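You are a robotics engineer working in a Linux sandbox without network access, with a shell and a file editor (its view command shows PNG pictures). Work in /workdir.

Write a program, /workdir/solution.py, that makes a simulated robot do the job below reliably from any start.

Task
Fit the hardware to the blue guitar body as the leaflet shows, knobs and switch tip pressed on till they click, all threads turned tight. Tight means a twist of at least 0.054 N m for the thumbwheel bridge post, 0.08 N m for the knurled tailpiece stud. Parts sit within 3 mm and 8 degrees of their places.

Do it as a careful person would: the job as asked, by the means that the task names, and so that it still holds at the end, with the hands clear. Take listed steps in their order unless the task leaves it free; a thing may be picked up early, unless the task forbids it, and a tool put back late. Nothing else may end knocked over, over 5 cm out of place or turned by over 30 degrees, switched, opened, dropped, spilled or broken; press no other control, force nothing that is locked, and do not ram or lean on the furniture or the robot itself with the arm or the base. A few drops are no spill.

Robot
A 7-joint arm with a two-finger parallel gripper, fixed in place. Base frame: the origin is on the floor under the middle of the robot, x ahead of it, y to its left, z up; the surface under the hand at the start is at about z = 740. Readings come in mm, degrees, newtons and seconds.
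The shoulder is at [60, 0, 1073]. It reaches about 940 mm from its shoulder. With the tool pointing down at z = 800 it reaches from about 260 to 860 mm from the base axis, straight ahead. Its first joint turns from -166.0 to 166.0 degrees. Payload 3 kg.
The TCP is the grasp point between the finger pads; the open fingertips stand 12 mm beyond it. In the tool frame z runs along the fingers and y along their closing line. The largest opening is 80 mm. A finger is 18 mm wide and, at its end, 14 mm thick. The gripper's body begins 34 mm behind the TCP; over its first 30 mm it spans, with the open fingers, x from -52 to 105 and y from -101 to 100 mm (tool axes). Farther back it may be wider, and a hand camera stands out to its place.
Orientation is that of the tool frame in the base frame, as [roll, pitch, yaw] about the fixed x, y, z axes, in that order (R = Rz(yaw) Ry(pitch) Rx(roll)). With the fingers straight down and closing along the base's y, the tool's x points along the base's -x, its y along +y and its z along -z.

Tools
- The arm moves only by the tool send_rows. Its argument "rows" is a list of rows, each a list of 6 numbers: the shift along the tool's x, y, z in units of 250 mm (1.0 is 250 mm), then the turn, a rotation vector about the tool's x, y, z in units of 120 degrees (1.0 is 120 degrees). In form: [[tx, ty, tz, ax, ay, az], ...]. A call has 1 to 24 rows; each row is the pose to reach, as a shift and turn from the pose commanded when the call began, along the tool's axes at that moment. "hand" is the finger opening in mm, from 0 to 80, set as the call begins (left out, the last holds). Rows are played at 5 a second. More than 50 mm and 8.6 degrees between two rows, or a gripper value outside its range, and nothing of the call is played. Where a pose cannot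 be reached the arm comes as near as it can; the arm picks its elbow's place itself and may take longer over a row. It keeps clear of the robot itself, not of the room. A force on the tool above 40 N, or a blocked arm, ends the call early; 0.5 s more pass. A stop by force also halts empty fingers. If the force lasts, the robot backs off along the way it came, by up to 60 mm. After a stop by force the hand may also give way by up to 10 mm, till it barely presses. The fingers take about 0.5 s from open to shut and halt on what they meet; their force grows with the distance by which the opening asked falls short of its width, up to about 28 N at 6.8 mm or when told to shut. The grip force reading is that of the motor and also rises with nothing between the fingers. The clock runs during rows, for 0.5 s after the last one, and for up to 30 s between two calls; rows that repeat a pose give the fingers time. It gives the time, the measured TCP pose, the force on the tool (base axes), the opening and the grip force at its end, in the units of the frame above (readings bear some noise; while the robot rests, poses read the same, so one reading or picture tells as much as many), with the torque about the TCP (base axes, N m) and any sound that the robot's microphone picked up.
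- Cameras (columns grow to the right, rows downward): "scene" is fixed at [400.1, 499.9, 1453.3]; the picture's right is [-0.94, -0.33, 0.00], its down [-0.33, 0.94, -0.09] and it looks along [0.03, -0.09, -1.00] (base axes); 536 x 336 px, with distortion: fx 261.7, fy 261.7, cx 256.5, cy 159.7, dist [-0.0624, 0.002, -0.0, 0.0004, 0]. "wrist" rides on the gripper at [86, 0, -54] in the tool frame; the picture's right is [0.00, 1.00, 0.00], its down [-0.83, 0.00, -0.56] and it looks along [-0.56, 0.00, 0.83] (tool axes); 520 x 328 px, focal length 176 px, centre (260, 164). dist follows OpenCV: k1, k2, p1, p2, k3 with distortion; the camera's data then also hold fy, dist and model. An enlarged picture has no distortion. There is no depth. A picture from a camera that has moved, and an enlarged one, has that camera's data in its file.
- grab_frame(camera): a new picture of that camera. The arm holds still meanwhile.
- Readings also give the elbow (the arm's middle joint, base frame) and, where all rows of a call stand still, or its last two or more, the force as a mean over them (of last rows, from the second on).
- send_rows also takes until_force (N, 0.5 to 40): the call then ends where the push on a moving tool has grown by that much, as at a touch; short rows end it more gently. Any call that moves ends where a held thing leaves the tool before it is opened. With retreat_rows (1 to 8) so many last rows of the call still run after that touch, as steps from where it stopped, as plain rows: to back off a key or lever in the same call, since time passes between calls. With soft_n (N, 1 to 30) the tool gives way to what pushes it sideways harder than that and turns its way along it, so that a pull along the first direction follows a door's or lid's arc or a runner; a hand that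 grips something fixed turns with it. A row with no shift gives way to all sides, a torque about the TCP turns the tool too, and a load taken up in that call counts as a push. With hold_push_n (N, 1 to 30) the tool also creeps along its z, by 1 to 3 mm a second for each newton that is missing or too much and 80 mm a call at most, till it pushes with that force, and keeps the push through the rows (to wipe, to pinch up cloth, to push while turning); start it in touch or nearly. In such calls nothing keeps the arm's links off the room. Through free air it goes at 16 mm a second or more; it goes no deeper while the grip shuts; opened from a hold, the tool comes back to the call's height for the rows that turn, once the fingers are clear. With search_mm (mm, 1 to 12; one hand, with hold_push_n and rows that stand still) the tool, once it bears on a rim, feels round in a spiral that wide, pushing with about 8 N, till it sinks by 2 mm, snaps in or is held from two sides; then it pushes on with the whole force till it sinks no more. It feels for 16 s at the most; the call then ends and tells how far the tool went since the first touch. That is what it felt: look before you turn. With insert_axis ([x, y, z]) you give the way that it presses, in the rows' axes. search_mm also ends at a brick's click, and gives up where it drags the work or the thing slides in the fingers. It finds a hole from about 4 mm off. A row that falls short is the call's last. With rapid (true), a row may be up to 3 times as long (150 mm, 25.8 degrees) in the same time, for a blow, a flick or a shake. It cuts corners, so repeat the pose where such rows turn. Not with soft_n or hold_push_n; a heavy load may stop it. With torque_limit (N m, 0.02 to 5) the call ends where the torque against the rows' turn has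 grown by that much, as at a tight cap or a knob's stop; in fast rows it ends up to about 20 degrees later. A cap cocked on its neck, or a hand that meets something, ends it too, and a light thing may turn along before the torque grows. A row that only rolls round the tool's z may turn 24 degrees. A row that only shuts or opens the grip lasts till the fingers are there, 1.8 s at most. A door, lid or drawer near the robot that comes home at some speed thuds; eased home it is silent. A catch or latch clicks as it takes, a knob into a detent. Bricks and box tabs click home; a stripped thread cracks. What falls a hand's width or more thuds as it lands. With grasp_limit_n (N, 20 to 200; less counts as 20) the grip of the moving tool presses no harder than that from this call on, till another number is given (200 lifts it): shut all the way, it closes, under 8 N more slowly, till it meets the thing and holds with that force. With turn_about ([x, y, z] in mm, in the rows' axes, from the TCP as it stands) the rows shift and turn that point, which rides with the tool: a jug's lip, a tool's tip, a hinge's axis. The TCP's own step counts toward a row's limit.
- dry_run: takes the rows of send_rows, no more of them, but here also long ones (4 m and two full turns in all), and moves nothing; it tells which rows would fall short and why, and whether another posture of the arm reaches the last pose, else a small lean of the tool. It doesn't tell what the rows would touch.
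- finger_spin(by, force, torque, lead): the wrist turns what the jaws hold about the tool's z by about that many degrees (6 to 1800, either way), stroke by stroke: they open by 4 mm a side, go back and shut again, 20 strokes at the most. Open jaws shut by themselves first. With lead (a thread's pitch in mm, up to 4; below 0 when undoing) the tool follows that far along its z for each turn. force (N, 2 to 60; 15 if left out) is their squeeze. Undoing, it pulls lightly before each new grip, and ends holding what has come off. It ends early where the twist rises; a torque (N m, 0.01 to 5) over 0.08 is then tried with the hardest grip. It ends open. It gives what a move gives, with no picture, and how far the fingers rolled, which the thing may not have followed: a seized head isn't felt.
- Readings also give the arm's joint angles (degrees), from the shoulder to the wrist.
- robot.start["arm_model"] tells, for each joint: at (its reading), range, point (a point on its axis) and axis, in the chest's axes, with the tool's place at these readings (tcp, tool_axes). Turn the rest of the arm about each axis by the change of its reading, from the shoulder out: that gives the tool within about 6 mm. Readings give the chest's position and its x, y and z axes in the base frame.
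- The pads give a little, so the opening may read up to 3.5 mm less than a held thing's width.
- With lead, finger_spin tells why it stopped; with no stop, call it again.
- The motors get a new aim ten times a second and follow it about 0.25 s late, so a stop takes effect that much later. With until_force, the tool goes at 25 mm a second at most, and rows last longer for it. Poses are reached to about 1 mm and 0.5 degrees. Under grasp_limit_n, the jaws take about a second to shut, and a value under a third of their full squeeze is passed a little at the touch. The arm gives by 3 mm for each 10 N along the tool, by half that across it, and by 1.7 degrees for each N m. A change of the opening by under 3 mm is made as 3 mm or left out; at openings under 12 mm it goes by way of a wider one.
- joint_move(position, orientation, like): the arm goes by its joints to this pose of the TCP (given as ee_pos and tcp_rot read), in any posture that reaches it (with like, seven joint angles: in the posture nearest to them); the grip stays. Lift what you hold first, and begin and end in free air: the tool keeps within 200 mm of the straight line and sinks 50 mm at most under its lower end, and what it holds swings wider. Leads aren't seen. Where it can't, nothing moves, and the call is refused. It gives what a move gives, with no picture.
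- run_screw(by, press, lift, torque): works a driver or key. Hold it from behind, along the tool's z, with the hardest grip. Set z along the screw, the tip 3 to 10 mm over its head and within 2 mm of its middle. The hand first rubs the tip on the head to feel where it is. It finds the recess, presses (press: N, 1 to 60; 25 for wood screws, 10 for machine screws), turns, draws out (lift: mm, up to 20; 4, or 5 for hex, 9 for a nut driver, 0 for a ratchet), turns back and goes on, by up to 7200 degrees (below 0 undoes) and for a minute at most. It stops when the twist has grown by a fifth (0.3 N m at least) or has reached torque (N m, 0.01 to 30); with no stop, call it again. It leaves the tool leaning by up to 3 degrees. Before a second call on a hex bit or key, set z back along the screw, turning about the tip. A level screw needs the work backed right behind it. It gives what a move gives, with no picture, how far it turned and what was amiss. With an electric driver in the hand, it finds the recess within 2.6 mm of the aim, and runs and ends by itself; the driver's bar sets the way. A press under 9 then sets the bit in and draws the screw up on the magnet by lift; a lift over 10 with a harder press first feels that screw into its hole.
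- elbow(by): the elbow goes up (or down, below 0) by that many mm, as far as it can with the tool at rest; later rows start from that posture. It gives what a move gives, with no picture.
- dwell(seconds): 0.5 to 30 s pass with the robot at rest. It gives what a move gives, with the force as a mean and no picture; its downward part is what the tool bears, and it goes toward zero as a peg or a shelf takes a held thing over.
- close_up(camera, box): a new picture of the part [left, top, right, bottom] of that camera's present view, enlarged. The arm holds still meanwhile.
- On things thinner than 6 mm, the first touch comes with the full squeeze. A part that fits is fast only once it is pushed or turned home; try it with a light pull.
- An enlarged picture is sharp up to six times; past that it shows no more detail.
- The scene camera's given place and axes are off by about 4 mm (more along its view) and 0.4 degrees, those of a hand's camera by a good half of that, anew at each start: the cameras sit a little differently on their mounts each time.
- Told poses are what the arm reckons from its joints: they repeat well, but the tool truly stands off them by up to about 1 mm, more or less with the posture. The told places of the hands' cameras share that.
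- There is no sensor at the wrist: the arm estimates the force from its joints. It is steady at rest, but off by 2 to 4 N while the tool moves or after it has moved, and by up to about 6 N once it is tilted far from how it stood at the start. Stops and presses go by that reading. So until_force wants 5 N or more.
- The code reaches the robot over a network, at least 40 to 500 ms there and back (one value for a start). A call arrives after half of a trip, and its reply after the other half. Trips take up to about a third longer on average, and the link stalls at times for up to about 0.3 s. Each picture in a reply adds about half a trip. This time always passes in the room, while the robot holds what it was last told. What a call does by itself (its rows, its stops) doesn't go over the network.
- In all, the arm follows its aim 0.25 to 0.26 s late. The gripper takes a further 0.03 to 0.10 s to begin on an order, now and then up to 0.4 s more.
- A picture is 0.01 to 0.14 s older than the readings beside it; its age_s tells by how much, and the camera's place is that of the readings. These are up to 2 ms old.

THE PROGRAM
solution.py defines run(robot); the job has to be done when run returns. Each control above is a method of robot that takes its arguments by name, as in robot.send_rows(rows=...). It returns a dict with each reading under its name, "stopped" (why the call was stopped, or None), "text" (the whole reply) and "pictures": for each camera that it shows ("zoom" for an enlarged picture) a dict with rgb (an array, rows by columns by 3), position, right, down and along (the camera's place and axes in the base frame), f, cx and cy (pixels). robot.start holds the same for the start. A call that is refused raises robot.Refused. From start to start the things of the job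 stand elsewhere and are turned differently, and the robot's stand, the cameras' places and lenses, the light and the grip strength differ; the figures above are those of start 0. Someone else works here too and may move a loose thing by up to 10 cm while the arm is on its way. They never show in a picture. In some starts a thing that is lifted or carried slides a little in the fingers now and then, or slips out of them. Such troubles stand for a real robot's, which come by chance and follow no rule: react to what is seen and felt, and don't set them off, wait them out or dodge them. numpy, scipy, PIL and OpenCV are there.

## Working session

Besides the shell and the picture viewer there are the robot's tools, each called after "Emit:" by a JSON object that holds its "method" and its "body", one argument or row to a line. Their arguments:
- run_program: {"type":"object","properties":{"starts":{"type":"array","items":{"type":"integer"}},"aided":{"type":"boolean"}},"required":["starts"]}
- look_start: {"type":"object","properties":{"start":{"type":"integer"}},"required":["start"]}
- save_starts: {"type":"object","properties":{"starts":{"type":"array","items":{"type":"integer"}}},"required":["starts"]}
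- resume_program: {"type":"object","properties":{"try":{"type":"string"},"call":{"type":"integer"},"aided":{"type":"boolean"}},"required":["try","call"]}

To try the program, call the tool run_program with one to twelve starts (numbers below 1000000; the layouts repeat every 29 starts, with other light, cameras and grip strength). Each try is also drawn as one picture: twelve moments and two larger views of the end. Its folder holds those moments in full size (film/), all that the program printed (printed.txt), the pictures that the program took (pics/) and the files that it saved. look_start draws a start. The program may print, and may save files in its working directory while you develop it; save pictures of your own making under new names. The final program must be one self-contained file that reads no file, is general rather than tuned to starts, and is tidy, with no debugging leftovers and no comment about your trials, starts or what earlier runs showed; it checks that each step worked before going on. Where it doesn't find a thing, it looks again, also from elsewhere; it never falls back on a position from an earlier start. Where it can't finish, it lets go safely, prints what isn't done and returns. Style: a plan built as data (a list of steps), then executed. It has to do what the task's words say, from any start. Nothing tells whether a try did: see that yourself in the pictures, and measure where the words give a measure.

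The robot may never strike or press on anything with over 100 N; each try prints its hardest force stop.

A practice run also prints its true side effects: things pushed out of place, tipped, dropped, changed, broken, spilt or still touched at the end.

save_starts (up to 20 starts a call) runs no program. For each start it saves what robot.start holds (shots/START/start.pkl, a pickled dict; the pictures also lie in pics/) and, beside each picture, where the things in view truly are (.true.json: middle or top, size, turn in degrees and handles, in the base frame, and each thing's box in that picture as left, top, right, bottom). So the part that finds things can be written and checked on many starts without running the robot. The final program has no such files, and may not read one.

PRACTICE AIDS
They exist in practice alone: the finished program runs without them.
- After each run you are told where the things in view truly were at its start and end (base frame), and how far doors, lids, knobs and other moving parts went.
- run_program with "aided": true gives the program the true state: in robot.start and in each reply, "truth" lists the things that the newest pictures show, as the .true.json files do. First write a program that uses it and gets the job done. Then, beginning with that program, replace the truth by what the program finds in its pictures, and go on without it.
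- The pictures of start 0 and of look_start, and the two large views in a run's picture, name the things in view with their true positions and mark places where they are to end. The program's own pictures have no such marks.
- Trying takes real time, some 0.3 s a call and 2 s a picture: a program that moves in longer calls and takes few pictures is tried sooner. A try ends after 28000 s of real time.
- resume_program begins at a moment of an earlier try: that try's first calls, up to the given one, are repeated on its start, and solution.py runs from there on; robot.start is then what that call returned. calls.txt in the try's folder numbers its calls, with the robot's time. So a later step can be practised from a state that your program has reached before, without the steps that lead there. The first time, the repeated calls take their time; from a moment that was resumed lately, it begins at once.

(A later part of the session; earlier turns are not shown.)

```bash
cd /workdir && cat src/50_arm.py
```

```text
# ---------------------------------------------------------------------------
# The arm and its hand camera.
# ---------------------------------------------------------------------------

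class Trouble(Exception):
    """A step did not go as it should."""


class Unreachable(Trouble):
    """The arm cannot get to a pose safely."""


class Dropped(Trouble):
    """A part has left the fingers."""

    def __init__(self, part):
        super().__init__(f"the {part.name} slipped out of the fingers")
        self.part = part


def upright(yaw, pitch=0.0):
    """The tool pointing down with its camera side towards yaw; a positive pitch raises the camera."""
    return turn(Z, yaw) @ turn(X, 180) @ turn(Y, pitch)


class Kinematics:
    """The arm's joints, from the model that the robot gives."""

    def __init__(self, start):
        model = start["arm_model"]
        chest = pose(start["chest position"], np.transpose(start["chest axes"]))
        self.rest = np.array(model["at"], float)
        self.low, self.high = np.transpose(model["range"])
        self.points, self.axes = apply(chest, model["point"]), unit(np.array(model["axis"]) @ chest[:3, :3].T)
        self.tool = chest @ pose(model["tcp"], Rotation.from_matrix(np.transpose(model["tool_axes"])).as_matrix())

    def forward(self, joints):
        """The tool's pose, and a point and the direction of each joint's axis."""
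        turns = Rotation.from_rotvec(self.axes * (joints - self.rest)[:, None], degrees=True).as_matrix()
        chain, points, axes = np.eye(4), np.empty((7, 3)), np.empty((7, 3))
        for k, (point, axis, rotation) in enumerate(zip(self.points, self.axes, turns)):
            points[k], axes[k] = apply(chain, point), chain[:3, :3] @ axis
            chain = chain @ pose(point - rotation @ point, rotation)
        return chain @ self.tool, points, axes

    def solve(self, target, joints, tidy=0.0, margin=4.0):
        """Joint angles for a tool pose, starting from the given ones; tidy pulls the elbow upright."""
        low, high = self.low + margin, self.high - margin
        joints = np.clip(np.array(joints, float), low, high)
        for step in range(60):
            tool, points, axes = self.forward(joints)
            error = np.r_[target[:3, 3] - tool[:3, 3], 4 * rotation_vector(target @ inverse(tool))]
            settling = tidy and step < 25
            if np.linalg.norm(error) < 0.5 and not settling:
                return joints
            jacobian = np.vstack([np.radians(np.cross(axes, tool[:3, 3] - points)).T, 4 * axes.T])
            room = np.minimum(joints - low, high - joints)
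            outward = (joints - (low + high) / 2) * (jacobian.T @ error) > 0
            free = np.where((room < 1e-6) & outward, 1e-3, 1.0)
            solver = (jacobian * free).T @ np.linalg.inv((jacobian * free) @ jacobian.T + 0.05 * np.eye(6))
            change = solver @ error
            if settling:
                wish = np.sign((low + high) / 2 - joints) * 0.5 * np.maximum(22 - room, 0)
                wish[2] -= tidy * joints[2]
                change += wish - solver @ (jacobian @ wish)
            joints = np.clip(joints + change * min(1.0, 25 / np.abs(change).max()), low, high)
        return None

    def postures(self, target):
        """Ways to hold the tool at a pose with the elbow up."""
        wrist = target[:3, 3] - 207 * target[:3, 2] - self.points[0]
        if np.linalg.norm(wrist) > 820:
            return
        facing = heading(wrist)
        roll = facing - heading((swing(target[:3, 2], -Z) @ target)[:3, 0]) + 180
        steep = angle_between(target[:3, 2], -Z) > 30
        for twist in (0, 80, -80) if steep else (0,):
            last = (roll - twist / 2 - self.low[6] + 16) % 360 + self.low[6] - 16
            joints = self.solve(target, [facing, 25, 0, 105, twist, 50, last], tidy=0.5)
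            if joints is not None and joints[1] > -45 and abs(joints[2]) < 60 and abs(joints[0] - facing) < 70:
                yield joints


def finger_section(z):
    """A finger's half width, and how far its inner and outer side lie behind its pad."""
    heights = (-34, -22.5, -5.4, -5.3, 9.9, 12)
    return [np.interp(z, heights, values) for values in
            ((10.7, 10.7, 8.8, 8.8, 8.8, 6.2), (16.2, 16.2, 7, 0, 0, 0), (24.2, 24.2, 14.6, 14.6, 13.4, 13.3))]


@functools.cache
def finger_points(opening):
    """Points all over both fingers, in the tool's frame."""
    heights = [12, 9.9, 6, 2, -2, -5.3, -9, -13, -17, -22.5, -28, -34]
    return np.array([(x, side * (opening / 2 + y), z) for z, half, inner, outer in zip(heights, *finger_section(heights))
                     for x in np.linspace(-half, half, 7) for y in np.linspace(inner, outer, 5) for side in (1, -1)])


def in_fingers_way(points, opening, closed):
    """Whether any of the points (tool frame) lies at the palm, or where the fingers pass as they close."""
    (x, y, _), z = np.abs(points).T, points[:, 2]
    half, inner, outer = finger_section(z)
    return ((z < -30) | (z < 12.7) & (x < half + 0.7) & (y > closed / 2 + inner + 0.6) & (y < opening / 2 + outer + 1)).any()


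def hand_points():
    """Points over the gripper's body and its camera, in the tool's frame."""
    points = []
    for half, profile in ((101, [(-33, -105), (-33, -34), (33, -34), (33, -105)]),
                          (60, [(-52, -135), (-52, -46), (-33, -46)]),
                          (60, [(33, -38), (88, -46), (105, -56), (105, -105)])):
        for a, b in zip(profile, profile[1:]):
            line = np.linspace(a, b, int(np.hypot(*np.subtract(a, b)) / 10) + 2)
            points += [(x, y, z) for x, z in line for y in np.linspace(-half, half, half // 5 + 1)]
    return np.array(points + [(x, y, z) for x in (-33, 0, 33) for y in (-101, 101) for z in range(-44, -105, -10)])


HAND_POINTS = hand_points()
PALM = Shape([(slab(rectangle(66, 202), -40, -34), None)], spacing=50)


class Arm:
    """Moves the tool clear of the bench's things, and takes pictures."""

    def __init__(self, robot):
        self.robot, self.reading = robot, robot.start
        self.lens = View.of(robot.start["pictures"]["wrist"])
        self.mount = inverse(self.tool) @ self.lens.camera
        self.correction = np.eye(4)
        self.kinematics = Kinematics(robot.start)
        self.held, self.clicked = None, False

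    @property
    def joints(self):
        return np.array(self.reading["joint angles"])

    @property
    def tool(self):
        return pose(self.reading["ee_pos"],
                    Rotation.from_euler("xyz", self.reading["tcp_rot"], degrees=True).as_matrix())

    @property
    def width(self):
        return max(self.reading["width"], 0.0)

    @property
    def load(self):
        """The held part where it is now."""
        return self.held.moved(self.tool)

    def call(self, control, **arguments):
        """Runs a control, and notices when the held part is lost in it."""
        before = self.width
        try:
            self.reading = getattr(self.robot, control)(**arguments)
        except self.robot.Refused as refusal:
            raise Trouble(f"{control} was refused: {refusal}") from None
        self.clicked |= any(sound in str(self.reading.get("heard")) for sound in ("snap", "click"))
        if self.held and (self.width < before - 2.5 or self.width < 0.7):
            lost, self.held = self.load, None
            raise Dropped(lost)
        return self.reading

    @staticmethod
    def line(start, end, stride=45.0, sweep=8.0):
        """Evenly spaced poses from start (left out) to end."""
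        offset, rotation = end[:3, 3] - start[:3, 3], rotation_vector(inverse(start) @ end)
        count = int(max(1, np.ceil(np.linalg.norm(offset) / stride), np.ceil(np.linalg.norm(rotation) / sweep)))
        return [pose(offset * k / count) @ start @ turn(rotation, k / count) for k in range(1, count + 1)]

    def follow(self, poses, **options):
        """Plays the poses as rows, and tells whether that was cut short."""
        for first in range(0, len(poses), 24):
            steps = [inverse(self.tool) @ target for target in poses[first:first + 24]]
            rows = [[*map(float, step[:3, 3] / 250), *map(float, rotation_vector(step) / 120)] for step in steps]
            if self.call("send_rows", rows=rows, **options)["stopped"]:
                return True
        return False

    def slide(self, target, stride=30.0, **options):
        self.follow(self.line(self.tool, target, stride), **options)
        self.expect(target)

    def feel(self, target, stride=2.0, force=6.0):
        """Moves gently towards a pose, and tells whether it touched something. It ends without a push."""
        way = unit((target - self.tool)[:3, 3])
        touched = self.follow(self.line(self.tool, target, stride), until_force=force)
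        short = way @ (target - self.tool)[:3, 3]
        if not touched and short > 1.0:
            self.follow([pose((0.3 - short) * way) @ self.tool])
        return touched

    def roll(self, degrees, opening, pace=8):
        """Sets the fingers, then rolls the tool by pace degrees a row, about the held part's axis or its own."""
        options = {"turn_about": [*map(float, self.held.centre[:2]), 0.0]} if self.held else {}
        for _ in range(3):
            start, angles = self.tool, np.linspace(0, degrees, min(int(abs(degrees) / pace) + 2, 24))
            rows = [[0.0, 0.0, 0.0, 0.0, 0.0, float(angle / 120)] for angle in angles]
            if not self.call("send_rows", rows=rows, hand=float(opening), **options)["stopped"]:
                return
            degrees -= (rotation_vector(inverse(start) @ self.tool)[2] - degrees / 2 + 180) % 360 - 180 + degrees / 2
        raise Trouble(f"the wrist was stopped ({self.reading['stopped']})")

    def off(self, target):
        return np.linalg.norm((self.tool - target)[:3, 3])

    def expect(self, target):
        error = inverse(target) @ self.tool
        if np.linalg.norm(error[:3, 3]) > 6 or np.linalg.norm(rotation_vector(error)) > 4:
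            raise Trouble(f"the arm fell short ({self.reading['stopped']})")

    def grip(self, opening):
        self.call("send_rows", rows=[[0.0] * 6], hand=float(np.clip(opening, 0, 80)))

    def clear(self, relief, joints, room=0.0):
        """Whether the hand, what it holds and the forearm stay over the relief in a posture."""
        tool, pivots, _ = self.kinematics.forward(joints)
        links = np.vstack([np.linspace(tool[:3, 3] - 165 * tool[:3, 2], tool[:3, 3] - 215 * tool[:3, 2], 3),
                           np.linspace(pivots[4], pivots[3], 8)])
        if relief.gap(links, 50) < 60:
            return False
        points = [HAND_POINTS, box(np.zeros(3), 9, self.width / 2 + 14, 12), box(np.zeros(3), 9, self.width / 2, 12)]
        if self.held:
            points.append(apply(self.held.place, self.held.shape.at[::7]))
        return not room or relief.gap(apply(tool, np.vstack(points)), 12) > room

    def posture(self, target, relief, room=0.0):
        """The nearest safe posture for a tool pose, or None."""
        postures = [joints for joints in self.kinematics.postures(target) if self.clear(relief, joints, room)]
        return min(postures, key=lambda joints: np.abs(joints - self.joints).sum(), default=None)

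    def route(self, target, joints, relief):
        """Postures that lead to a pose at the lowest height at which the way is clear."""
        low = max(self.tool[2, 3], target[2, 3]) if not self.held else min(self.tool[2, 3], target[2, 3])
        for rise in (0, 15, 30, 45, 60, 80, 100, 130, 160, 200, 250, 320):
            start, end = (shift(z=max(low + rise - tool[2, 3], 0)) @ tool for tool in (self.tool, target))
            first, last = self.kinematics.solve(start, self.joints, margin=0), self.kinematics.solve(end, joints)
            if first is None or last is None:
                continue
            ways = [[first, last]]
            if self.held:
                about = heading(end[:3, 3] - self.kinematics.points[0]) - heading(start[:3, 3] - self.kinematics.points[0])
                over = pose(end[:3, 3], (turn(Z, about) @ start)[:3, :3])
                ways.insert(0, [first, self.kinematics.solve(over, first + about * np.eye(7)[0]), last])
            for way in ways:
                if all(stop is not None for stop in way) and all(
                        self.clear(relief, between, 8 if self.held else 15) for a, b in zip(way, way[1:])
                        for between in np.linspace(a, b, int(np.abs(b - a).max() / 4) + 2)):
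                    return start, way, end
        raise Unreachable("there is no clear way")

    def travel(self, target, joints, relief):
        """Goes up, across and down to a pose. A held part is taken across slowly."""
        start, way, end = self.route(target, joints, relief)
        if start[2, 3] > self.tool[2, 3] + 1:
            self.slide(start)
        if len(way) == 3:
            first = way.pop(0)
            distance = np.linalg.norm(end[:3, 3] - start[:3, 3])
            count = int(max(distance / 28, np.abs(way[0] - first).max() / 3.5)) + 2
            self.follow([self.kinematics.forward(between)[0] for between in np.linspace(first, way[0], count)[1:]])
        hops = int(np.abs(way[1] - way[0])[:4].max() / 60) + 1
        for stop in np.linspace(*way, hops + 1)[1:-1]:
            self.swing_to(self.kinematics.forward(stop)[0], stop)
        self.swing_to(end, way[1])
        if end[2, 3] > target[2, 3] + 0.5:
            self.slide(target)

    def swing_to(self, target, joints):
        angles = Rotation.from_matrix(target[:3, :3]).as_euler("xyz", degrees=True)
        self.call("joint_move", position=target[:3, 3].tolist(), orientation=angles.tolist(), like=joints.tolist())
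        self.expect(target)

    def pixels(self, tool, points):
        self.lens.camera = tool @ self.mount @ self.correction
        return self.lens.project(np.asarray(points, float))[0]

    def picture(self, points=None):
        """A hand camera picture, enlarged round the given points."""
        self.call("dwell", seconds=0.5)
        screens = [Thing(fingers(round(self.width, 1)), self.tool), Thing(PALM, self.tool)]
        screens += [self.load] if self.held else []
        if points is None:
            return View.of(self.robot.grab_frame(camera="wrist")["pictures"]["wrist"], self.correction, screens)
        pixels = np.clip(self.pixels(self.tool, points), 0, self.lens.size)
        half = np.clip((np.ptp(pixels, axis=0) / self.lens.size).max(), 1 / 6, 0.98) * self.lens.size / 2
        middle = np.clip((pixels.min(0) + pixels.max(0)) / 2, half, self.lens.size - half)
        frame = [int(round(v)) for v in (*(middle - half), *(middle + half))]
        return View.of(self.robot.close_up(camera="wrist", box=frame)["pictures"]["zoom"], self.correction, screens)

    def with_eye(self, eye, attitude):
        """The tool pose of the given attitude that has the camera at an eye point."""
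        return pose(eye - apply(attitude, self.mount[:3, 3]), attitude[:3, :3])

    def look_from(self, eye, points, relief):
        """A picture of the points from an eye point, or from as near to it as the arm gets."""
        inward = unit((self.kinematics.points[0] - eye) * (1, 1, 0))
        for back, up in ((0, 0), (40, 0), (0, 60), (90, 0), (90, 60), (150, 30), (220, 60), (-80, 40)):
            options = []
            for yaw, pitch in itertools.product(range(0, 360, 10), (15, 34, 50)):
                tool = self.with_eye(eye + back * inward + up * Z, upright(yaw, pitch))
                pixels = self.pixels(tool, points)
                beyond = max(-pixels.min(), (pixels - self.lens.size * (1, 0.66)).max(), 0)
                spread = np.sqrt(np.prod(np.maximum(np.ptp(pixels, axis=0), (np.ptp(pixels, axis=0) / self.lens.size).max()
                                                    * self.lens.size)) / cv2.contourArea(cv2.convexHull(np.float32(pixels))))
                effort = np.linalg.norm(rotation_vector(inverse(self.tool) @ tool))
                options.append((beyond / 100 + spread + effort / 600, tool))
            options.sort(key=lambda option: option[0])
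            for _, tool in options[:24]:
                joints = self.posture(tool, relief, 15)
                if joints is not None:
                    self.travel(tool, joints, relief)
                    return self.picture(points)
        raise Unreachable("the camera cannot get there")
```

```bash
cd /workdir && cat src/40_bench.py src/60_eyes.py
```

```text
# ---------------------------------------------------------------------------
# The bench as a map of heights, to keep the arm clear of what stands there.
# ---------------------------------------------------------------------------

class Relief:
    """The height of the highest thing over each square millimetre."""

    ORIGIN, SIZE = np.array([-500, -1200]), np.array([1800, 2400])

    def __init__(self, things, floor):
        self.heights = np.full(self.SIZE[::-1], floor, np.float32)
        self.widened = {0: self.heights}
        for thing in things:
            for solid in thing.shape.solids:
                self.add(solid, thing.place)

    def cells(self, points):
        return np.clip(np.round(points[..., :2] - self.ORIGIN).astype(np.int32), 0, self.SIZE - 1)

    def add(self, solid, place):
        corners = apply(place, solid.points)
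        cells = np.round(corners[:, :2] - self.ORIGIN)
        low, high = self.cells(corners).min(0), self.cells(corners).max(0) + 1
        patch = self.heights[low[1]:high[1], low[0]:high[0]]
        covered = cv2.fillConvexPoly(np.zeros(patch.shape, np.uint8), cv2.convexHull((cells - low).astype(np.int32)), 1)
        x, y = np.ix_(*[np.arange(a, b) + origin for a, b, origin in zip(low, high, self.ORIGIN)])
        top = np.full(patch.shape, corners[:, 2].max())
        for plane in solid.planes @ inverse(place):
            if 0.15 < plane[2] < 0.99999:
                top = np.minimum(top, (-plane[3] - plane[0] * x.T - plane[1] * y.T) / plane[2])
        np.maximum(patch, top, out=patch, where=covered > 0, casting="unsafe")

    def under(self, points, margin=0):
        """The greatest height within a margin round each point."""
        if margin not in self.widened:
            form = cv2.MORPH_ELLIPSE if margin < 6 else cv2.MORPH_RECT
            self.widened[margin] = cv2.dilate(self.heights, cv2.getStructuringElement(form, (2 * margin + 1,) * 2))
        cells = self.cells(points)
        return self.widened[margin][cells[..., 1], cells[..., 0]]

    def gap(self, points, margin=0):
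        """How high the lowest of the points (last axis but one) is over the map."""
        return (points[..., 2] - self.under(points, margin)).min(-1)

    def in_sight(self, points, eye):
        steps = np.arange(4, 200, 3.0)[:, None] * unit(eye - points)[:, None]
        return self.gap(points[:, None] + steps) > 0


def surroundings(mat):
    """Room to keep out of, beside and behind the mat."""
    width, depth = np.ptp(mat.shape.corners, axis=0)[:2]
    blocks = [slab(rectangle(width + 1200, 600, y=depth / 2 + 320), 0, 900)]
    for side, (distance, height) in itertools.product((-1, 1), ((60, 30), (140, 150))):
        blocks.append(slab(rectangle(600, depth + 100, x=side * (width / 2 + distance + 300)), 0, height))
    return Thing(Shape([(block, None) for block in blocks], spacing=200), mat.place)


# ---------------------------------------------------------------------------
# What is known of the things on the bench.
# ---------------------------------------------------------------------------

TABLE = 740.0
GUITAR_BODY, GUITAR_TOP, LEAFLET = guitar_body(), guitar_top(), leaflet()
BOARDS = bridge_board(), pickup_board()
FLAT, FLAT_PART = (20, 20, 0.01, 0.01, 0.01, 5), (8, 8, 5, 0.01, 0.01, 10)


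def find_mat(view):
    """The green mat that the guitar lies on. Its y axis points away from the robot."""
    spots = view.on_level(np.indices(view.size).T, TABLE)[..., :2].astype(np.float32)
    green, blue = greenish(view.smooth), view.smooth[..., 2] > 1.3 * view.smooth[..., 0] + 5
    green = ndimage.binary_opening(green & (np.linalg.norm(spots, axis=2) < 1300), iterations=2)
    labels, count = ndimage.label(ndimage.binary_dilation(green | ndimage.binary_opening(blue, iterations=2), iterations=3))
    if not green.any():
        raise Trouble("the mat is not in view")
    spots = spots[green & (labels == np.bincount(labels[green]).argmax())]
    centre, sides, yaw = cv2.minAreaRect(spots)
    axes = [turn(Z, yaw + 90 * (sides[1] > sides[0]) + change) for change in np.arange(-5, 5, 0.25)]
    axes = min(axes, key=lambda frame: np.ptp(spots @ frame[:2, 0]))
    axes = axes @ turn(Z, 180 * (axes[:2, 1] @ centre < 0))
    low, high = np.percentile(spots @ axes[:2, :2], (0.02, 99.98), axis=0)
    return Thing(mat(*(high - low - 12)), axes @ shift(*(low + high) / 2, TABLE))


def find_flat(shape, name, start, yaws, views, palette, known):
    """Finds a big thing that stands flat somewhere on the mat."""
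    place, attitudes = start, [pose(axes=start[:3, :3]) @ turn(Z, yaw) for yaw in yaws]
    for reach, step in ((500, 7), (70, 4), (20, 3)):
        centre = apply(place, shape.centre)
        frame = box(centre * (1, 1, 0) + TABLE * Z, reach + 1.5 * shape.radius, reach + 1.5 * shape.radius, 0)
        maps = [ColourMap(view, palette, known, frame, 1 / step) for view in views]
        area, place = likeliest(by_colour(maps, shape), shape, attitudes, centre + lattice((reach, reach, 0), step))
    if area < 15000:
        raise Trouble(f"the {name} is not in view")
    return Thing(shape, fit(shape, place, views, (8, 5, 3, 2), FLAT), name)


@dataclass(eq=False)
class Sighting:
    """A part as the pictures have it, and how well they bear it out."""

    part: Thing
    area: float
    edges: float
    merit: float

    @property
    def sure(self):
        return self.area > 0.12 and self.edges > 0.3 and self.merit > 0.4


class Bench:
    def __init__(self):
        self.palette = self.mat = self.guitar = None
        self.top = TABLE + GUITAR_HEIGHT
        self.others, self.loose, self.fitted = [], [], []

    def move_guitar(self, place):
        for part in self.fitted:
            part.place = place @ inverse(self.guitar) @ part.place
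        self.guitar = place

    def remove(self, part):
        self.loose, self.fitted = ([other for other in parts if other is not part] for parts in (self.loose, self.fitted))

    def things(self, without=()):
        guitar = [Thing(shape, self.guitar, "guitar") for shape in (GUITAR_BODY, GUITAR_TOP) if self.guitar is not None]
        return [thing for thing in [self.mat, *guitar, *self.others, *self.fitted, *self.loose] if thing not in without]

    def relief(self, without=(), floor=TABLE):
        return Relief([*self.things(without)[1:], surroundings(self.mat)], floor)

    def airspace(self):
        """The relief to travel over, which allows for parts that are not where they were."""
        return self.relief(floor=TABLE + 37)

    def find_guitar(self, views, palette):
        start = self.mat.place @ shift(z=GUITAR_HEIGHT)
        body = find_flat(GUITAR_BODY, "guitar", start, range(0, 360, 6), views, palette, [self.mat])
        self.move_guitar(body.place)

    def find_furniture(self, views):
        """Takes the mat, the guitar, the leaflet and the boards from pictures of the whole bench."""
        self.palette, self.mat, self.others = Palette(views[0]), find_mat(views[0]), []
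        self.find_guitar(views, self.palette)
        for shape, name in ((LEAFLET, "leaflet"), (BOARDS[1], "board"), (BOARDS[1], "board")):
            self.others.append(find_flat(shape, name, self.mat.place, range(-21, 22, 3), views, self.palette, self.things()))
        self.others[1:] = max(([Thing(shape, board.place, board.name) for shape, board in zip(shapes, self.others[1:])]
                               for shapes in (BOARDS, BOARDS[::-1])),
                              key=lambda boards: sum(edge_support(b.shape, b.place, views, slack=2)[0] for b in boards))

    def screens(self, centre, radius, without=()):
        """The things that may hide some of a part of this size."""
        return [thing for thing in self.things(without)[1:] if thing.corners[:, 2].max() > centre[2]
                and np.linalg.norm(thing.corners[:, :2] - centre[:2], axis=1).min() < radius + 45]

    def locate(self, kind, views, centre, reach, without=()):
        """The likeliest way in which a part of this kind lies near a point."""
        shape, scale = kind.shape, float(np.clip(25 / kind.shape.radius, 0.7, 1.5))
        views = [view for view in views if view.inside(view.project(centre)[0], 0)]
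        if not views:
            return None
        known, frame = self.things(without), box(centre, *np.add(reach, shape.radius + 5))
        maps = [ColourMap(view, self.palette, known, frame, scale) for view in views]
        screens = self.screens(centre, shape.radius, without)
        ground, colours = Relief(known[1:], TABLE), by_colour(maps, shape)
        edge_maps = [EdgeMap(view, centre, 0.8) for view in views]

        def score(attitude, centres):
            place = pose(centres.mean(0)) @ attitude @ pose(-shape.centre)
            edges = sum(edge_map.scores(shape, place, centres - centres.mean(0)) for edge_map in edge_maps)
            return colours(attitude, centres) / kind.area + 1.5 * edges / len(views) / kind.length

        def sighting(start, give, favour=0.0):
            place = fit(shape, start, views, give=give, screens=screens)
            area = colours(pose(axes=place[:3, :3]), apply(place, [shape.centre]))[0] / kind.area
            borne, whole = edge_support(shape, place, views, screens)
            astray = np.clip(abs(ground.gap(apply(place, shape.at))) - 2, 0, 6)
            merit = area + (2.0 * borne - 0.6 * whole) / len(views) / kind.length - 0.05 * astray + favour
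            return Sighting(Thing(shape, place, kind.name), area, borne / max(whole, 1), merit)

        centres = centre + lattice(reach, 1.4 / scale)
        rough = [likeliest(colours, shape, group, centres) for group in kind.attitudes]
        if max(area for area, _ in rough) < 0.08 * kind.area:
            return None
        rough = [improve(score, shape, place, [Z], [0] if kind.round else [3, 2]) for _, place in rough]
        sightings = [sighting(place, FLAT_PART, 0.08) for _, place in rough if tilt_of(place) < 1]
        for _, place in [rough[0], *sorted(rough[1:], key=lambda pair: -pair[0])[:3]]:
            place = improve(score, shape, place, (X, Y) if kind.round else (X, Z, Y), (13, 8, 4), 0 if kind.round else 15)[1]
            sightings.append(sighting(place, (8, 8, 5, 10, 10, 10), 0 if kind.round else -tilt_of(place) / 500))
        return max(sightings, key=lambda sighting: sighting.merit)

    def missing(self, kind):
        return kind.count - sum(part.name == kind.name for part in self.loose + self.fitted)

    def find_parts(self, views):
        """Looks in the views for the parts whose places are not known, big ones first."""
        width, depth = np.ptp(self.mat.shape.corners, axis=0)[:2]
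        spots = apply(self.mat.place, lattice((width / 2, depth / 2, 0), 2.0))
        spots[:, 2] = Relief(self.things(self.loose + self.fitted)[1:], TABLE).under(spots)
        spots = spots[spots[:, 2] < TABLE + GUITAR_HEIGHT + 3]
        frames = [spots[view.inside(view.project(spots)[0])] for view in views]
        for batch, upright_only in itertools.product(BATCHES, (True, False)):
            kinds, sightings = [kind for kind in batch if self.missing(kind) > 0], []
            maps = [ColourMap(view, self.palette, self.things(), frame, 1.0 if batch[0].round else 0.5)
                    for view, frame in zip(views, frames) if kinds and len(frame) > 100]
            for kind in kinds:
                shape, centres = kind.shape, spots + kind.shape.centre[2] * Z
                if kind.round and not upright_only:
                    scores = mean_over_views(colours.blobs(shape.solids[0].material, shape.radius, centres) for colours in maps)
                else:
                    attitudes = kind.attitudes[0 if upright_only else -1]
                    scores = np.max([by_colour(maps, shape)(attitude, centres) for attitude in attitudes], 0)
                reach = max(8, 0.35 * shape.radius)
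                seeds = [spot for spot in peaks(scores, centres, self.missing(kind) + (1 if upright_only else 4), 2 * reach)
                         if scores[spot] > (0.5 if upright_only else 0.25) * scores.max()]
                sightings += [self.locate(kind, views, centres[spot], (reach, reach, 10)) for spot in seeds]
            for sighting in sorted(filter(None, sightings), key=lambda sighting: -sighting.merit):
                part = sighting.part
                if (sighting.sure and (sighting.merit > 0.9 or not upright_only) and self.missing(KINDS[part.name]) > 0
                        and not any(part.overlaps(other) for other in self.loose + self.fitted)):
                    self.loose.append(part)
                    note("found", part.name, part.centre.round(), round(tilt_of(part.place)), round(sighting.merit, 2))


# ---------------------------------------------------------------------------
# Looking: at the bench, for the parts, at one part, and at a seat on the guitar.
# ---------------------------------------------------------------------------

UNDER_THE_TOP = Shape([(slab(rectangle(600, 400), -GUITAR_HEIGHT, -0.3), None)], spacing=200)


class Eyes:
    def __init__(self, arm, bench):
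        self.arm, self.bench = arm, bench

    def get_bearings(self):
        """Finds the guitar and what stands round it, and learns how the hand camera sits."""
        self.find_bench()
        self.look_over()
        self.calibrate()

    def find_bench(self):
        arm, start = self.arm, self.arm.tool
        above = Relief([], start[2, 3] - 80)
        for about in (None, 0, 35, -35, 70, -70):
            if about is None:
                pictures = [arm.robot.start["pictures"]["scene"]]
            else:
                tool = turn(Z, about) @ pose(start[:3, 3]) @ upright(heading(start[:3, 3]), 25)
                joints = arm.posture(tool, above)
                if joints is None:
                    continue
                arm.swing_to(tool, joints)
                pictures = [arm.robot.grab_frame(camera=camera)["pictures"][camera] for camera in ("scene", "wrist")]
            for view in map(View.of, pictures):
                with contextlib.suppress(Trouble):
                    self.bench.mat = find_mat(view)
                    self.bench.find_guitar([view], Palette(view))
                    return
        raise Trouble("the guitar is nowhere to be seen")

    def look_over(self):
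        """Takes the big things from pictures of the whole bench."""
        arm, bench = self.arm, self.bench
        frame = pose((*bench.guitar[:2, 3], TABLE), bench.mat.place[:3, :3])
        above = Relief([*bench.things()[1:], surroundings(bench.mat), Thing(LEAFLET, frame @ shift(y=200))], TABLE + 80)
        for eye in ((0, 0, 450), (0, -60, 540), (90, 30, 500)):
            with contextlib.suppress(Trouble):
                views = [arm.look_from(apply(frame, eye), apply(frame, box((20, 140, 0), 560, 260, 0)), above)]
                views += [arm.picture(apply(frame, box((x, 70, 0), 290, 200, 0))) for x in (-270, 270)]
                return bench.find_furniture(views)
        raise Trouble("the things on the bench could not be made out")

    def calibrate(self):
        """Corrects the hand camera's place by how it sees the fingers, and the guitar from several sides."""
        arm, bench, relief = self.arm, self.bench, self.bench.airspace()
        sights = []
        for opening in (0, 30):
            arm.grip(opening)
            view = arm.picture(apply(arm.tool, box((0, 0, -3), 10, opening / 2 + 20, 17)))
            view.camera, view.screens, shape = arm.mount @ arm.correction, [], fingers(arm.width)
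            if not sights:
                place = search(shape, [np.eye(4)], [EdgeMap(view, np.zeros(3), 0.5)], lattice((7, 7, 9), 0.4))
                view.camera = inverse(fit(shape, place, [view], give=(9, 9, 9, 0.01, 0.01, 0.01))) @ view.camera
                arm.correction = inverse(arm.mount) @ view.camera
            sights.append((view, Thing(shape, np.eye(4))))
        arm.grip(80)
        views = self.measure_guitar()
        for yaw in (0, 120, 240):
            tool = bench.guitar @ shift(-70, -30, 70) @ upright(yaw)
            joints = arm.posture(tool, relief, 12)
            if joints is not None:
                arm.travel(tool, joints, relief)
                views.append(arm.picture(apply(bench.guitar, box((-70, -30, 0), 60, 70, 0))))
        top = Thing(GUITAR_TOP, bench.guitar)
        arm.correction = arm.correction @ fit_camera(sights + [(view, top) for view in views], top)
        bench.guitar, bench.top = top.place, top.place[2, 3]
        note("camera", arm.correction[:3, 3].round(2), rotation_vector(arm.correction).round(2), bench.guitar[:3, 3].round(1), [tuple(np.round(edge_support(t.shape, t.place, [v]))) for v, t in sights + [(view, top) for view in views]])

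    def measure_guitar(self):
        """Measures where the guitar lies, and gives the views that show it."""
        bench, relief = self.bench, self.bench.airspace()
        views = [self.arm.look_from(apply(bench.guitar, (x, -20, 190)), apply(bench.guitar, box((x / 2 - 10, -20, 0), 130, 100, 0)),
                                    relief) for x in (-90, 60)]
        marks, screens = self.marks()
        place = search(marks, [bench.guitar @ turn(Z, yaw) for yaw in range(-3, 4)],
                       [EdgeMap(view, bench.guitar[:3, 3], 1.5) for view in views], lattice((12, 12, 0), 1.0))
        bench.move_guitar(fit(marks, place, views, (3, *REACHES), (9, 9, 9, 0.01, 0.01, 3), screens))
        note("measured", bench.guitar[:3, 3].round(1), np.round(edge_support(marks, bench.guitar, views, screens)))
        return views

    def marks(self, guide=None, without=None):
        """What is fast on the guitar, with a guiding part, as one shape; and the things that may hide some of it."""
        bench = self.bench
        fast = [part for part in bench.fitted if (KINDS[part.name].round or part.name == guide) and part is not without]
        solids, markings = [(solid.points, None) for solid in GUITAR_TOP.solids], list(GUITAR_TOP.markings)
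        for part in (part.moved(inverse(bench.guitar)) for part in fast):
            solids += [(apply(part.place, solid.points), None) for solid in part.shape.solids]
            markings += [(apply(part.place, outline), normal, None) for outline, normal, _ in part.shape.markings]
        others = [part for part in bench.fitted + bench.loose if part not in fast]
        return Shape(solids, markings), [*others, Thing(UNDER_THE_TOP, bench.guitar @ shift(z=-4))]

    def scan(self, spots, height=300):
        """Looks down on each spot (in the mat's frame) for the parts that are missing."""
        bench, relief, views = self.bench, self.bench.airspace(), []
        for k, (x, y) in enumerate(spots):
            eye, area = (x + (25 if k % 2 else -25), y - 20, height), box((x, y, 15), 0.53 * height, height / 3, 0)
            with contextlib.suppress(Unreachable):
                views.append(self.arm.look_from(apply(bench.mat.place, eye), apply(bench.mat.place, area), relief))
        for board in bench.others[1:]:
            if sum(view.inside(view.project(board.centre)[0], -100) for view in views) > 2:
                board.place = fit(board.shape, board.place, views, (6, 4, 3, 2, 1.5, 1), (9, 9, 3, 0.01, 0.01, 3), bench.loose)
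                board.place[2, 3] = TABLE
        bench.find_parts(views)

    def columns(self, xs, count=5):
        """Spots in lines from the mat's front edge to its back and on from there to the front."""
        front = self.bench.mat.shape.corners[:, 1].min() + 25
        return [(x, front + 100 * k) for n, x in enumerate(xs) for k in range(count)[::1 if n % 2 else -1]]

    def survey(self):
        """Finds the loose parts afresh, round the boards."""
        bench = self.bench
        bench.loose = []
        self.scan(self.columns([apply(inverse(bench.mat.place), board.centre)[0] for board in bench.others[1:]]))
        if any(bench.missing(kind) > 0 for kind in KINDS.values()):
            self.sweep()

    def sweep(self):
        """Looks all over the mat for the parts that are missing."""
        half = self.bench.mat.shape.corners[:, 0].max()
        self.scan(self.columns(np.linspace(-half + 130, half - 130, 4), 6))

    def start_afresh(self):
        self.arm.grip(80)
        self.look_over()
        self.measure_guitar()
        self.survey()

    def seek(self, kind, near=None):
        """Looks for a lost part: where it was last, then all over the mat."""
        bench = self.bench
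        count = bench.missing(kind)
        self.arm.grip(80)
        if near is not None:
            x, y, _ = apply(inverse(bench.mat.place), near)
            self.scan([(x, y + offset) for offset in (-75, 0, 75)], 280)
        if bench.missing(kind) >= count:
            self.sweep()

    def two_views(self, part, turned, spread, margin=12):
        """Close pictures of a part from its two sides, with the hand turned by about an angle from how it stands."""
        arm, centre, relief = self.arm, part.centre, self.bench.airspace()
        yaw = heading(arm.tool[:3, 1]) + 90 + turned + heading(centre) - heading(arm.tool[:3, 3])
        around = self.bench.relief([part])
        marks = centre + (apply(part.place, part.shape.at[::len(part.shape.at) // 12]) - centre) * (1, 1, 0)
        marks[:, 2] = np.maximum(marks[:, 2], around.under(marks))
        options = []
        for change, pitch in itertools.product(range(-180, 180, 15), (0, 20, 40)):
            eyes = centre + apply(turn(Z, yaw + change), [(35 - 1.2 * pitch, side, 135) for side in (spread, -spread)])
            tools = [arm.with_eye(eye, upright(yaw + change, pitch)) for eye in eyes]
            hidden = 1 - np.mean([around.in_sight(marks, eye) for eye in eyes])
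            lengthwise = 0 if KINDS[part.name].round else abs(tools[0][:3, 1] @ part.place[:3, 1])
            options.append((abs(change) / 90 + pitch / 10 + 5 * hidden + 2 * lengthwise, tools))
        for _, tools in sorted(options, key=lambda option: option[0]):
            joints = arm.posture(tools[0], relief, 12)
            other = None if joints is None else arm.kinematics.solve(tools[1], joints)
            if other is not None and arm.clear(relief, other, 12):
                points = np.vstack([box(corner, margin, margin, 8) for corner in part.corners[::3]])
                arm.travel(tools[0], joints, relief)
                first = arm.picture(points)
                arm.slide(tools[1], 40)
                return [first, arm.picture(points)]
        raise Unreachable(f"the camera cannot get near the {part.name}")

    def inspect(self, part):
        """Measures how a loose part lies, and tells whether it is there at all."""
        kind, views = KINDS[part.name], []
        reach = max(8, 0.25 * kind.shape.radius)
        for turned, spread in ((0, 70), (90, 55)):
            views += self.two_views(part, turned, spread)
            sighting = self.bench.locate(kind, views, part.centre, (reach, reach, 10), [part])
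            note("inspect", part.name, sighting and (sighting.part.centre.round(1), round(tilt_of(sighting.part.place)), np.round([sighting.area, sighting.edges, sighting.merit], 2)))
            if sighting is None or sighting.merit < 0.2:
                return False
            if sighting.merit > 0.85:
                break
        part.place = sighting.part.place
        return sighting.sure

    def glance(self, part):
        """Takes a last look at a part that the fingers are over, and tells whether it is still there."""
        view = self.arm.picture(np.vstack([box(corner, 5, 5, 3) for corner in part.corners[::3]]))
        screens = self.bench.screens(part.centre, part.shape.radius, [part])
        give = (2, 2, 0.1, 0.2, 0.2, 0.01 if KINDS[part.name].round else 1)
        place = fit(part.shape, part.place, [view], REACHES[1:], give, screens)
        borne, whole = edge_support(part.shape, place, [view], screens)
        note("glance", (place - part.place)[:3, 3].round(1), round(borne), round(whole))
        if borne > 0.3 * whole and whole > 0.3 * KINDS[part.name].length:
            part.place = place
        return borne > 0.2 * whole or whole < 0.3 * KINDS[part.name].length

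    def check_grip(self):
        """Measures how the held part sits between the fingers."""
        arm, held = self.arm, self.arm.held
        view = arm.picture(np.vstack([box(corner, 5, 5, 5) for corner in arm.load.corners[::3]]))
        view.camera, view.screens = arm.mount @ arm.correction, [Thing(fingers(round(arm.width, 1)), np.eye(4))]
        give, edges = (1.0, 0.2, 0.4, 0.3, 3, 0.3), [EdgeMap(view, held.centre, 0.6)]
        turned = [nudge(held.place, np.array([0, 0, 0, 0, angle, 0]), 8 * Z) for angle in range(-24, 25, 3)]
        fall = np.arange(-3, 10, 0.4)[:, None] * unit(arm.tool[2, :3] * (-1, 0, -1))
        options = []
        for start, favour in ((held.place, 1.15), (search(held.shape, turned, edges, fall), 1.0)):
            place = fit(held.shape, start, [view], REACHES[1:], give)
            borne, whole = edge_support(held.shape, place, [view])
            options.append((favour * borne - 0.2 * whole, borne / max(whole, 1), place))
        _, share, place = max(options, key=lambda option: option[0])
        note("grip", (apply(place, held.shape.centre) - held.centre).round(1), rotation_vector(place @ inverse(held.place)).round(1), [round(o[1], 2) for o in options])
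        if share > 0.25:
            held.place = place
        return share > 0.25

    def register(self, views, spot, guide=None, without=None):
        """Sets the guitar's place by how its marks show round a spot of its top, if enough of them are in view."""
        bench = self.bench
        marks, screens = self.marks(guide, without)
        start = shift(z=bench.top - bench.guitar[2, 3]) @ bench.guitar
        for _ in range(2):
            place = fit(marks, start, views, give=(3, 3, 0.25, 0.01, 0.01, 0.3), screens=screens)
            borne, whole = edge_support(marks, place, views, screens)
            note("register", (apply(inverse(bench.guitar) @ place, spot) - spot).round(2), round(borne), round(whole))
            if whole < 40:
                return None
            if borne > 0.25 * whole:
                return bench.move_guitar(place)
            start = search(marks, [start], [EdgeMap(view, apply(start, spot), 1.0) for view in views], lattice((12, 12, 0), 0.7))
        raise Trouble("the guitar is not where it was")

    def confirm(self, part, turned):
        """Measures a part that should be on its seat, and tells whether it shows there."""
        bench = self.bench
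        seat = inverse(bench.guitar) @ part.place
        views = self.two_views(part, turned, 60, 45)
        with contextlib.suppress(Trouble):
            self.register(views, seat[:3, 3], without=part)
        part.place = bench.guitar @ seat
        screens = [*bench.screens(part.centre, part.shape.radius, [part]), Thing(UNDER_THE_TOP, bench.guitar)]
        start = search(part.shape, [part.place], [EdgeMap(view, part.centre, 0.6) for view in views], lattice((2, 2, 6), 0.5))
        options = []
        for place in (part.place, start):
            place = fit(part.shape, place, views, REACHES[1:], (3, 3, 3, 2, 2, 0.01 if KINDS[part.name].round else 3), screens)
            options.append((*edge_support(part.shape, place, views, screens), place))
        borne, whole, part.place = max(options, key=lambda option: option[0] - 0.3 * option[1])
        note("confirm", part.name, ((inverse(bench.guitar) @ part.place)[:3, 3] - seat[:3, 3]).round(1), rotation_vector(inverse(bench.guitar @ seat) @ part.place).round(1), round(borne), round(whole))
        return borne > 0.3 * whole
```

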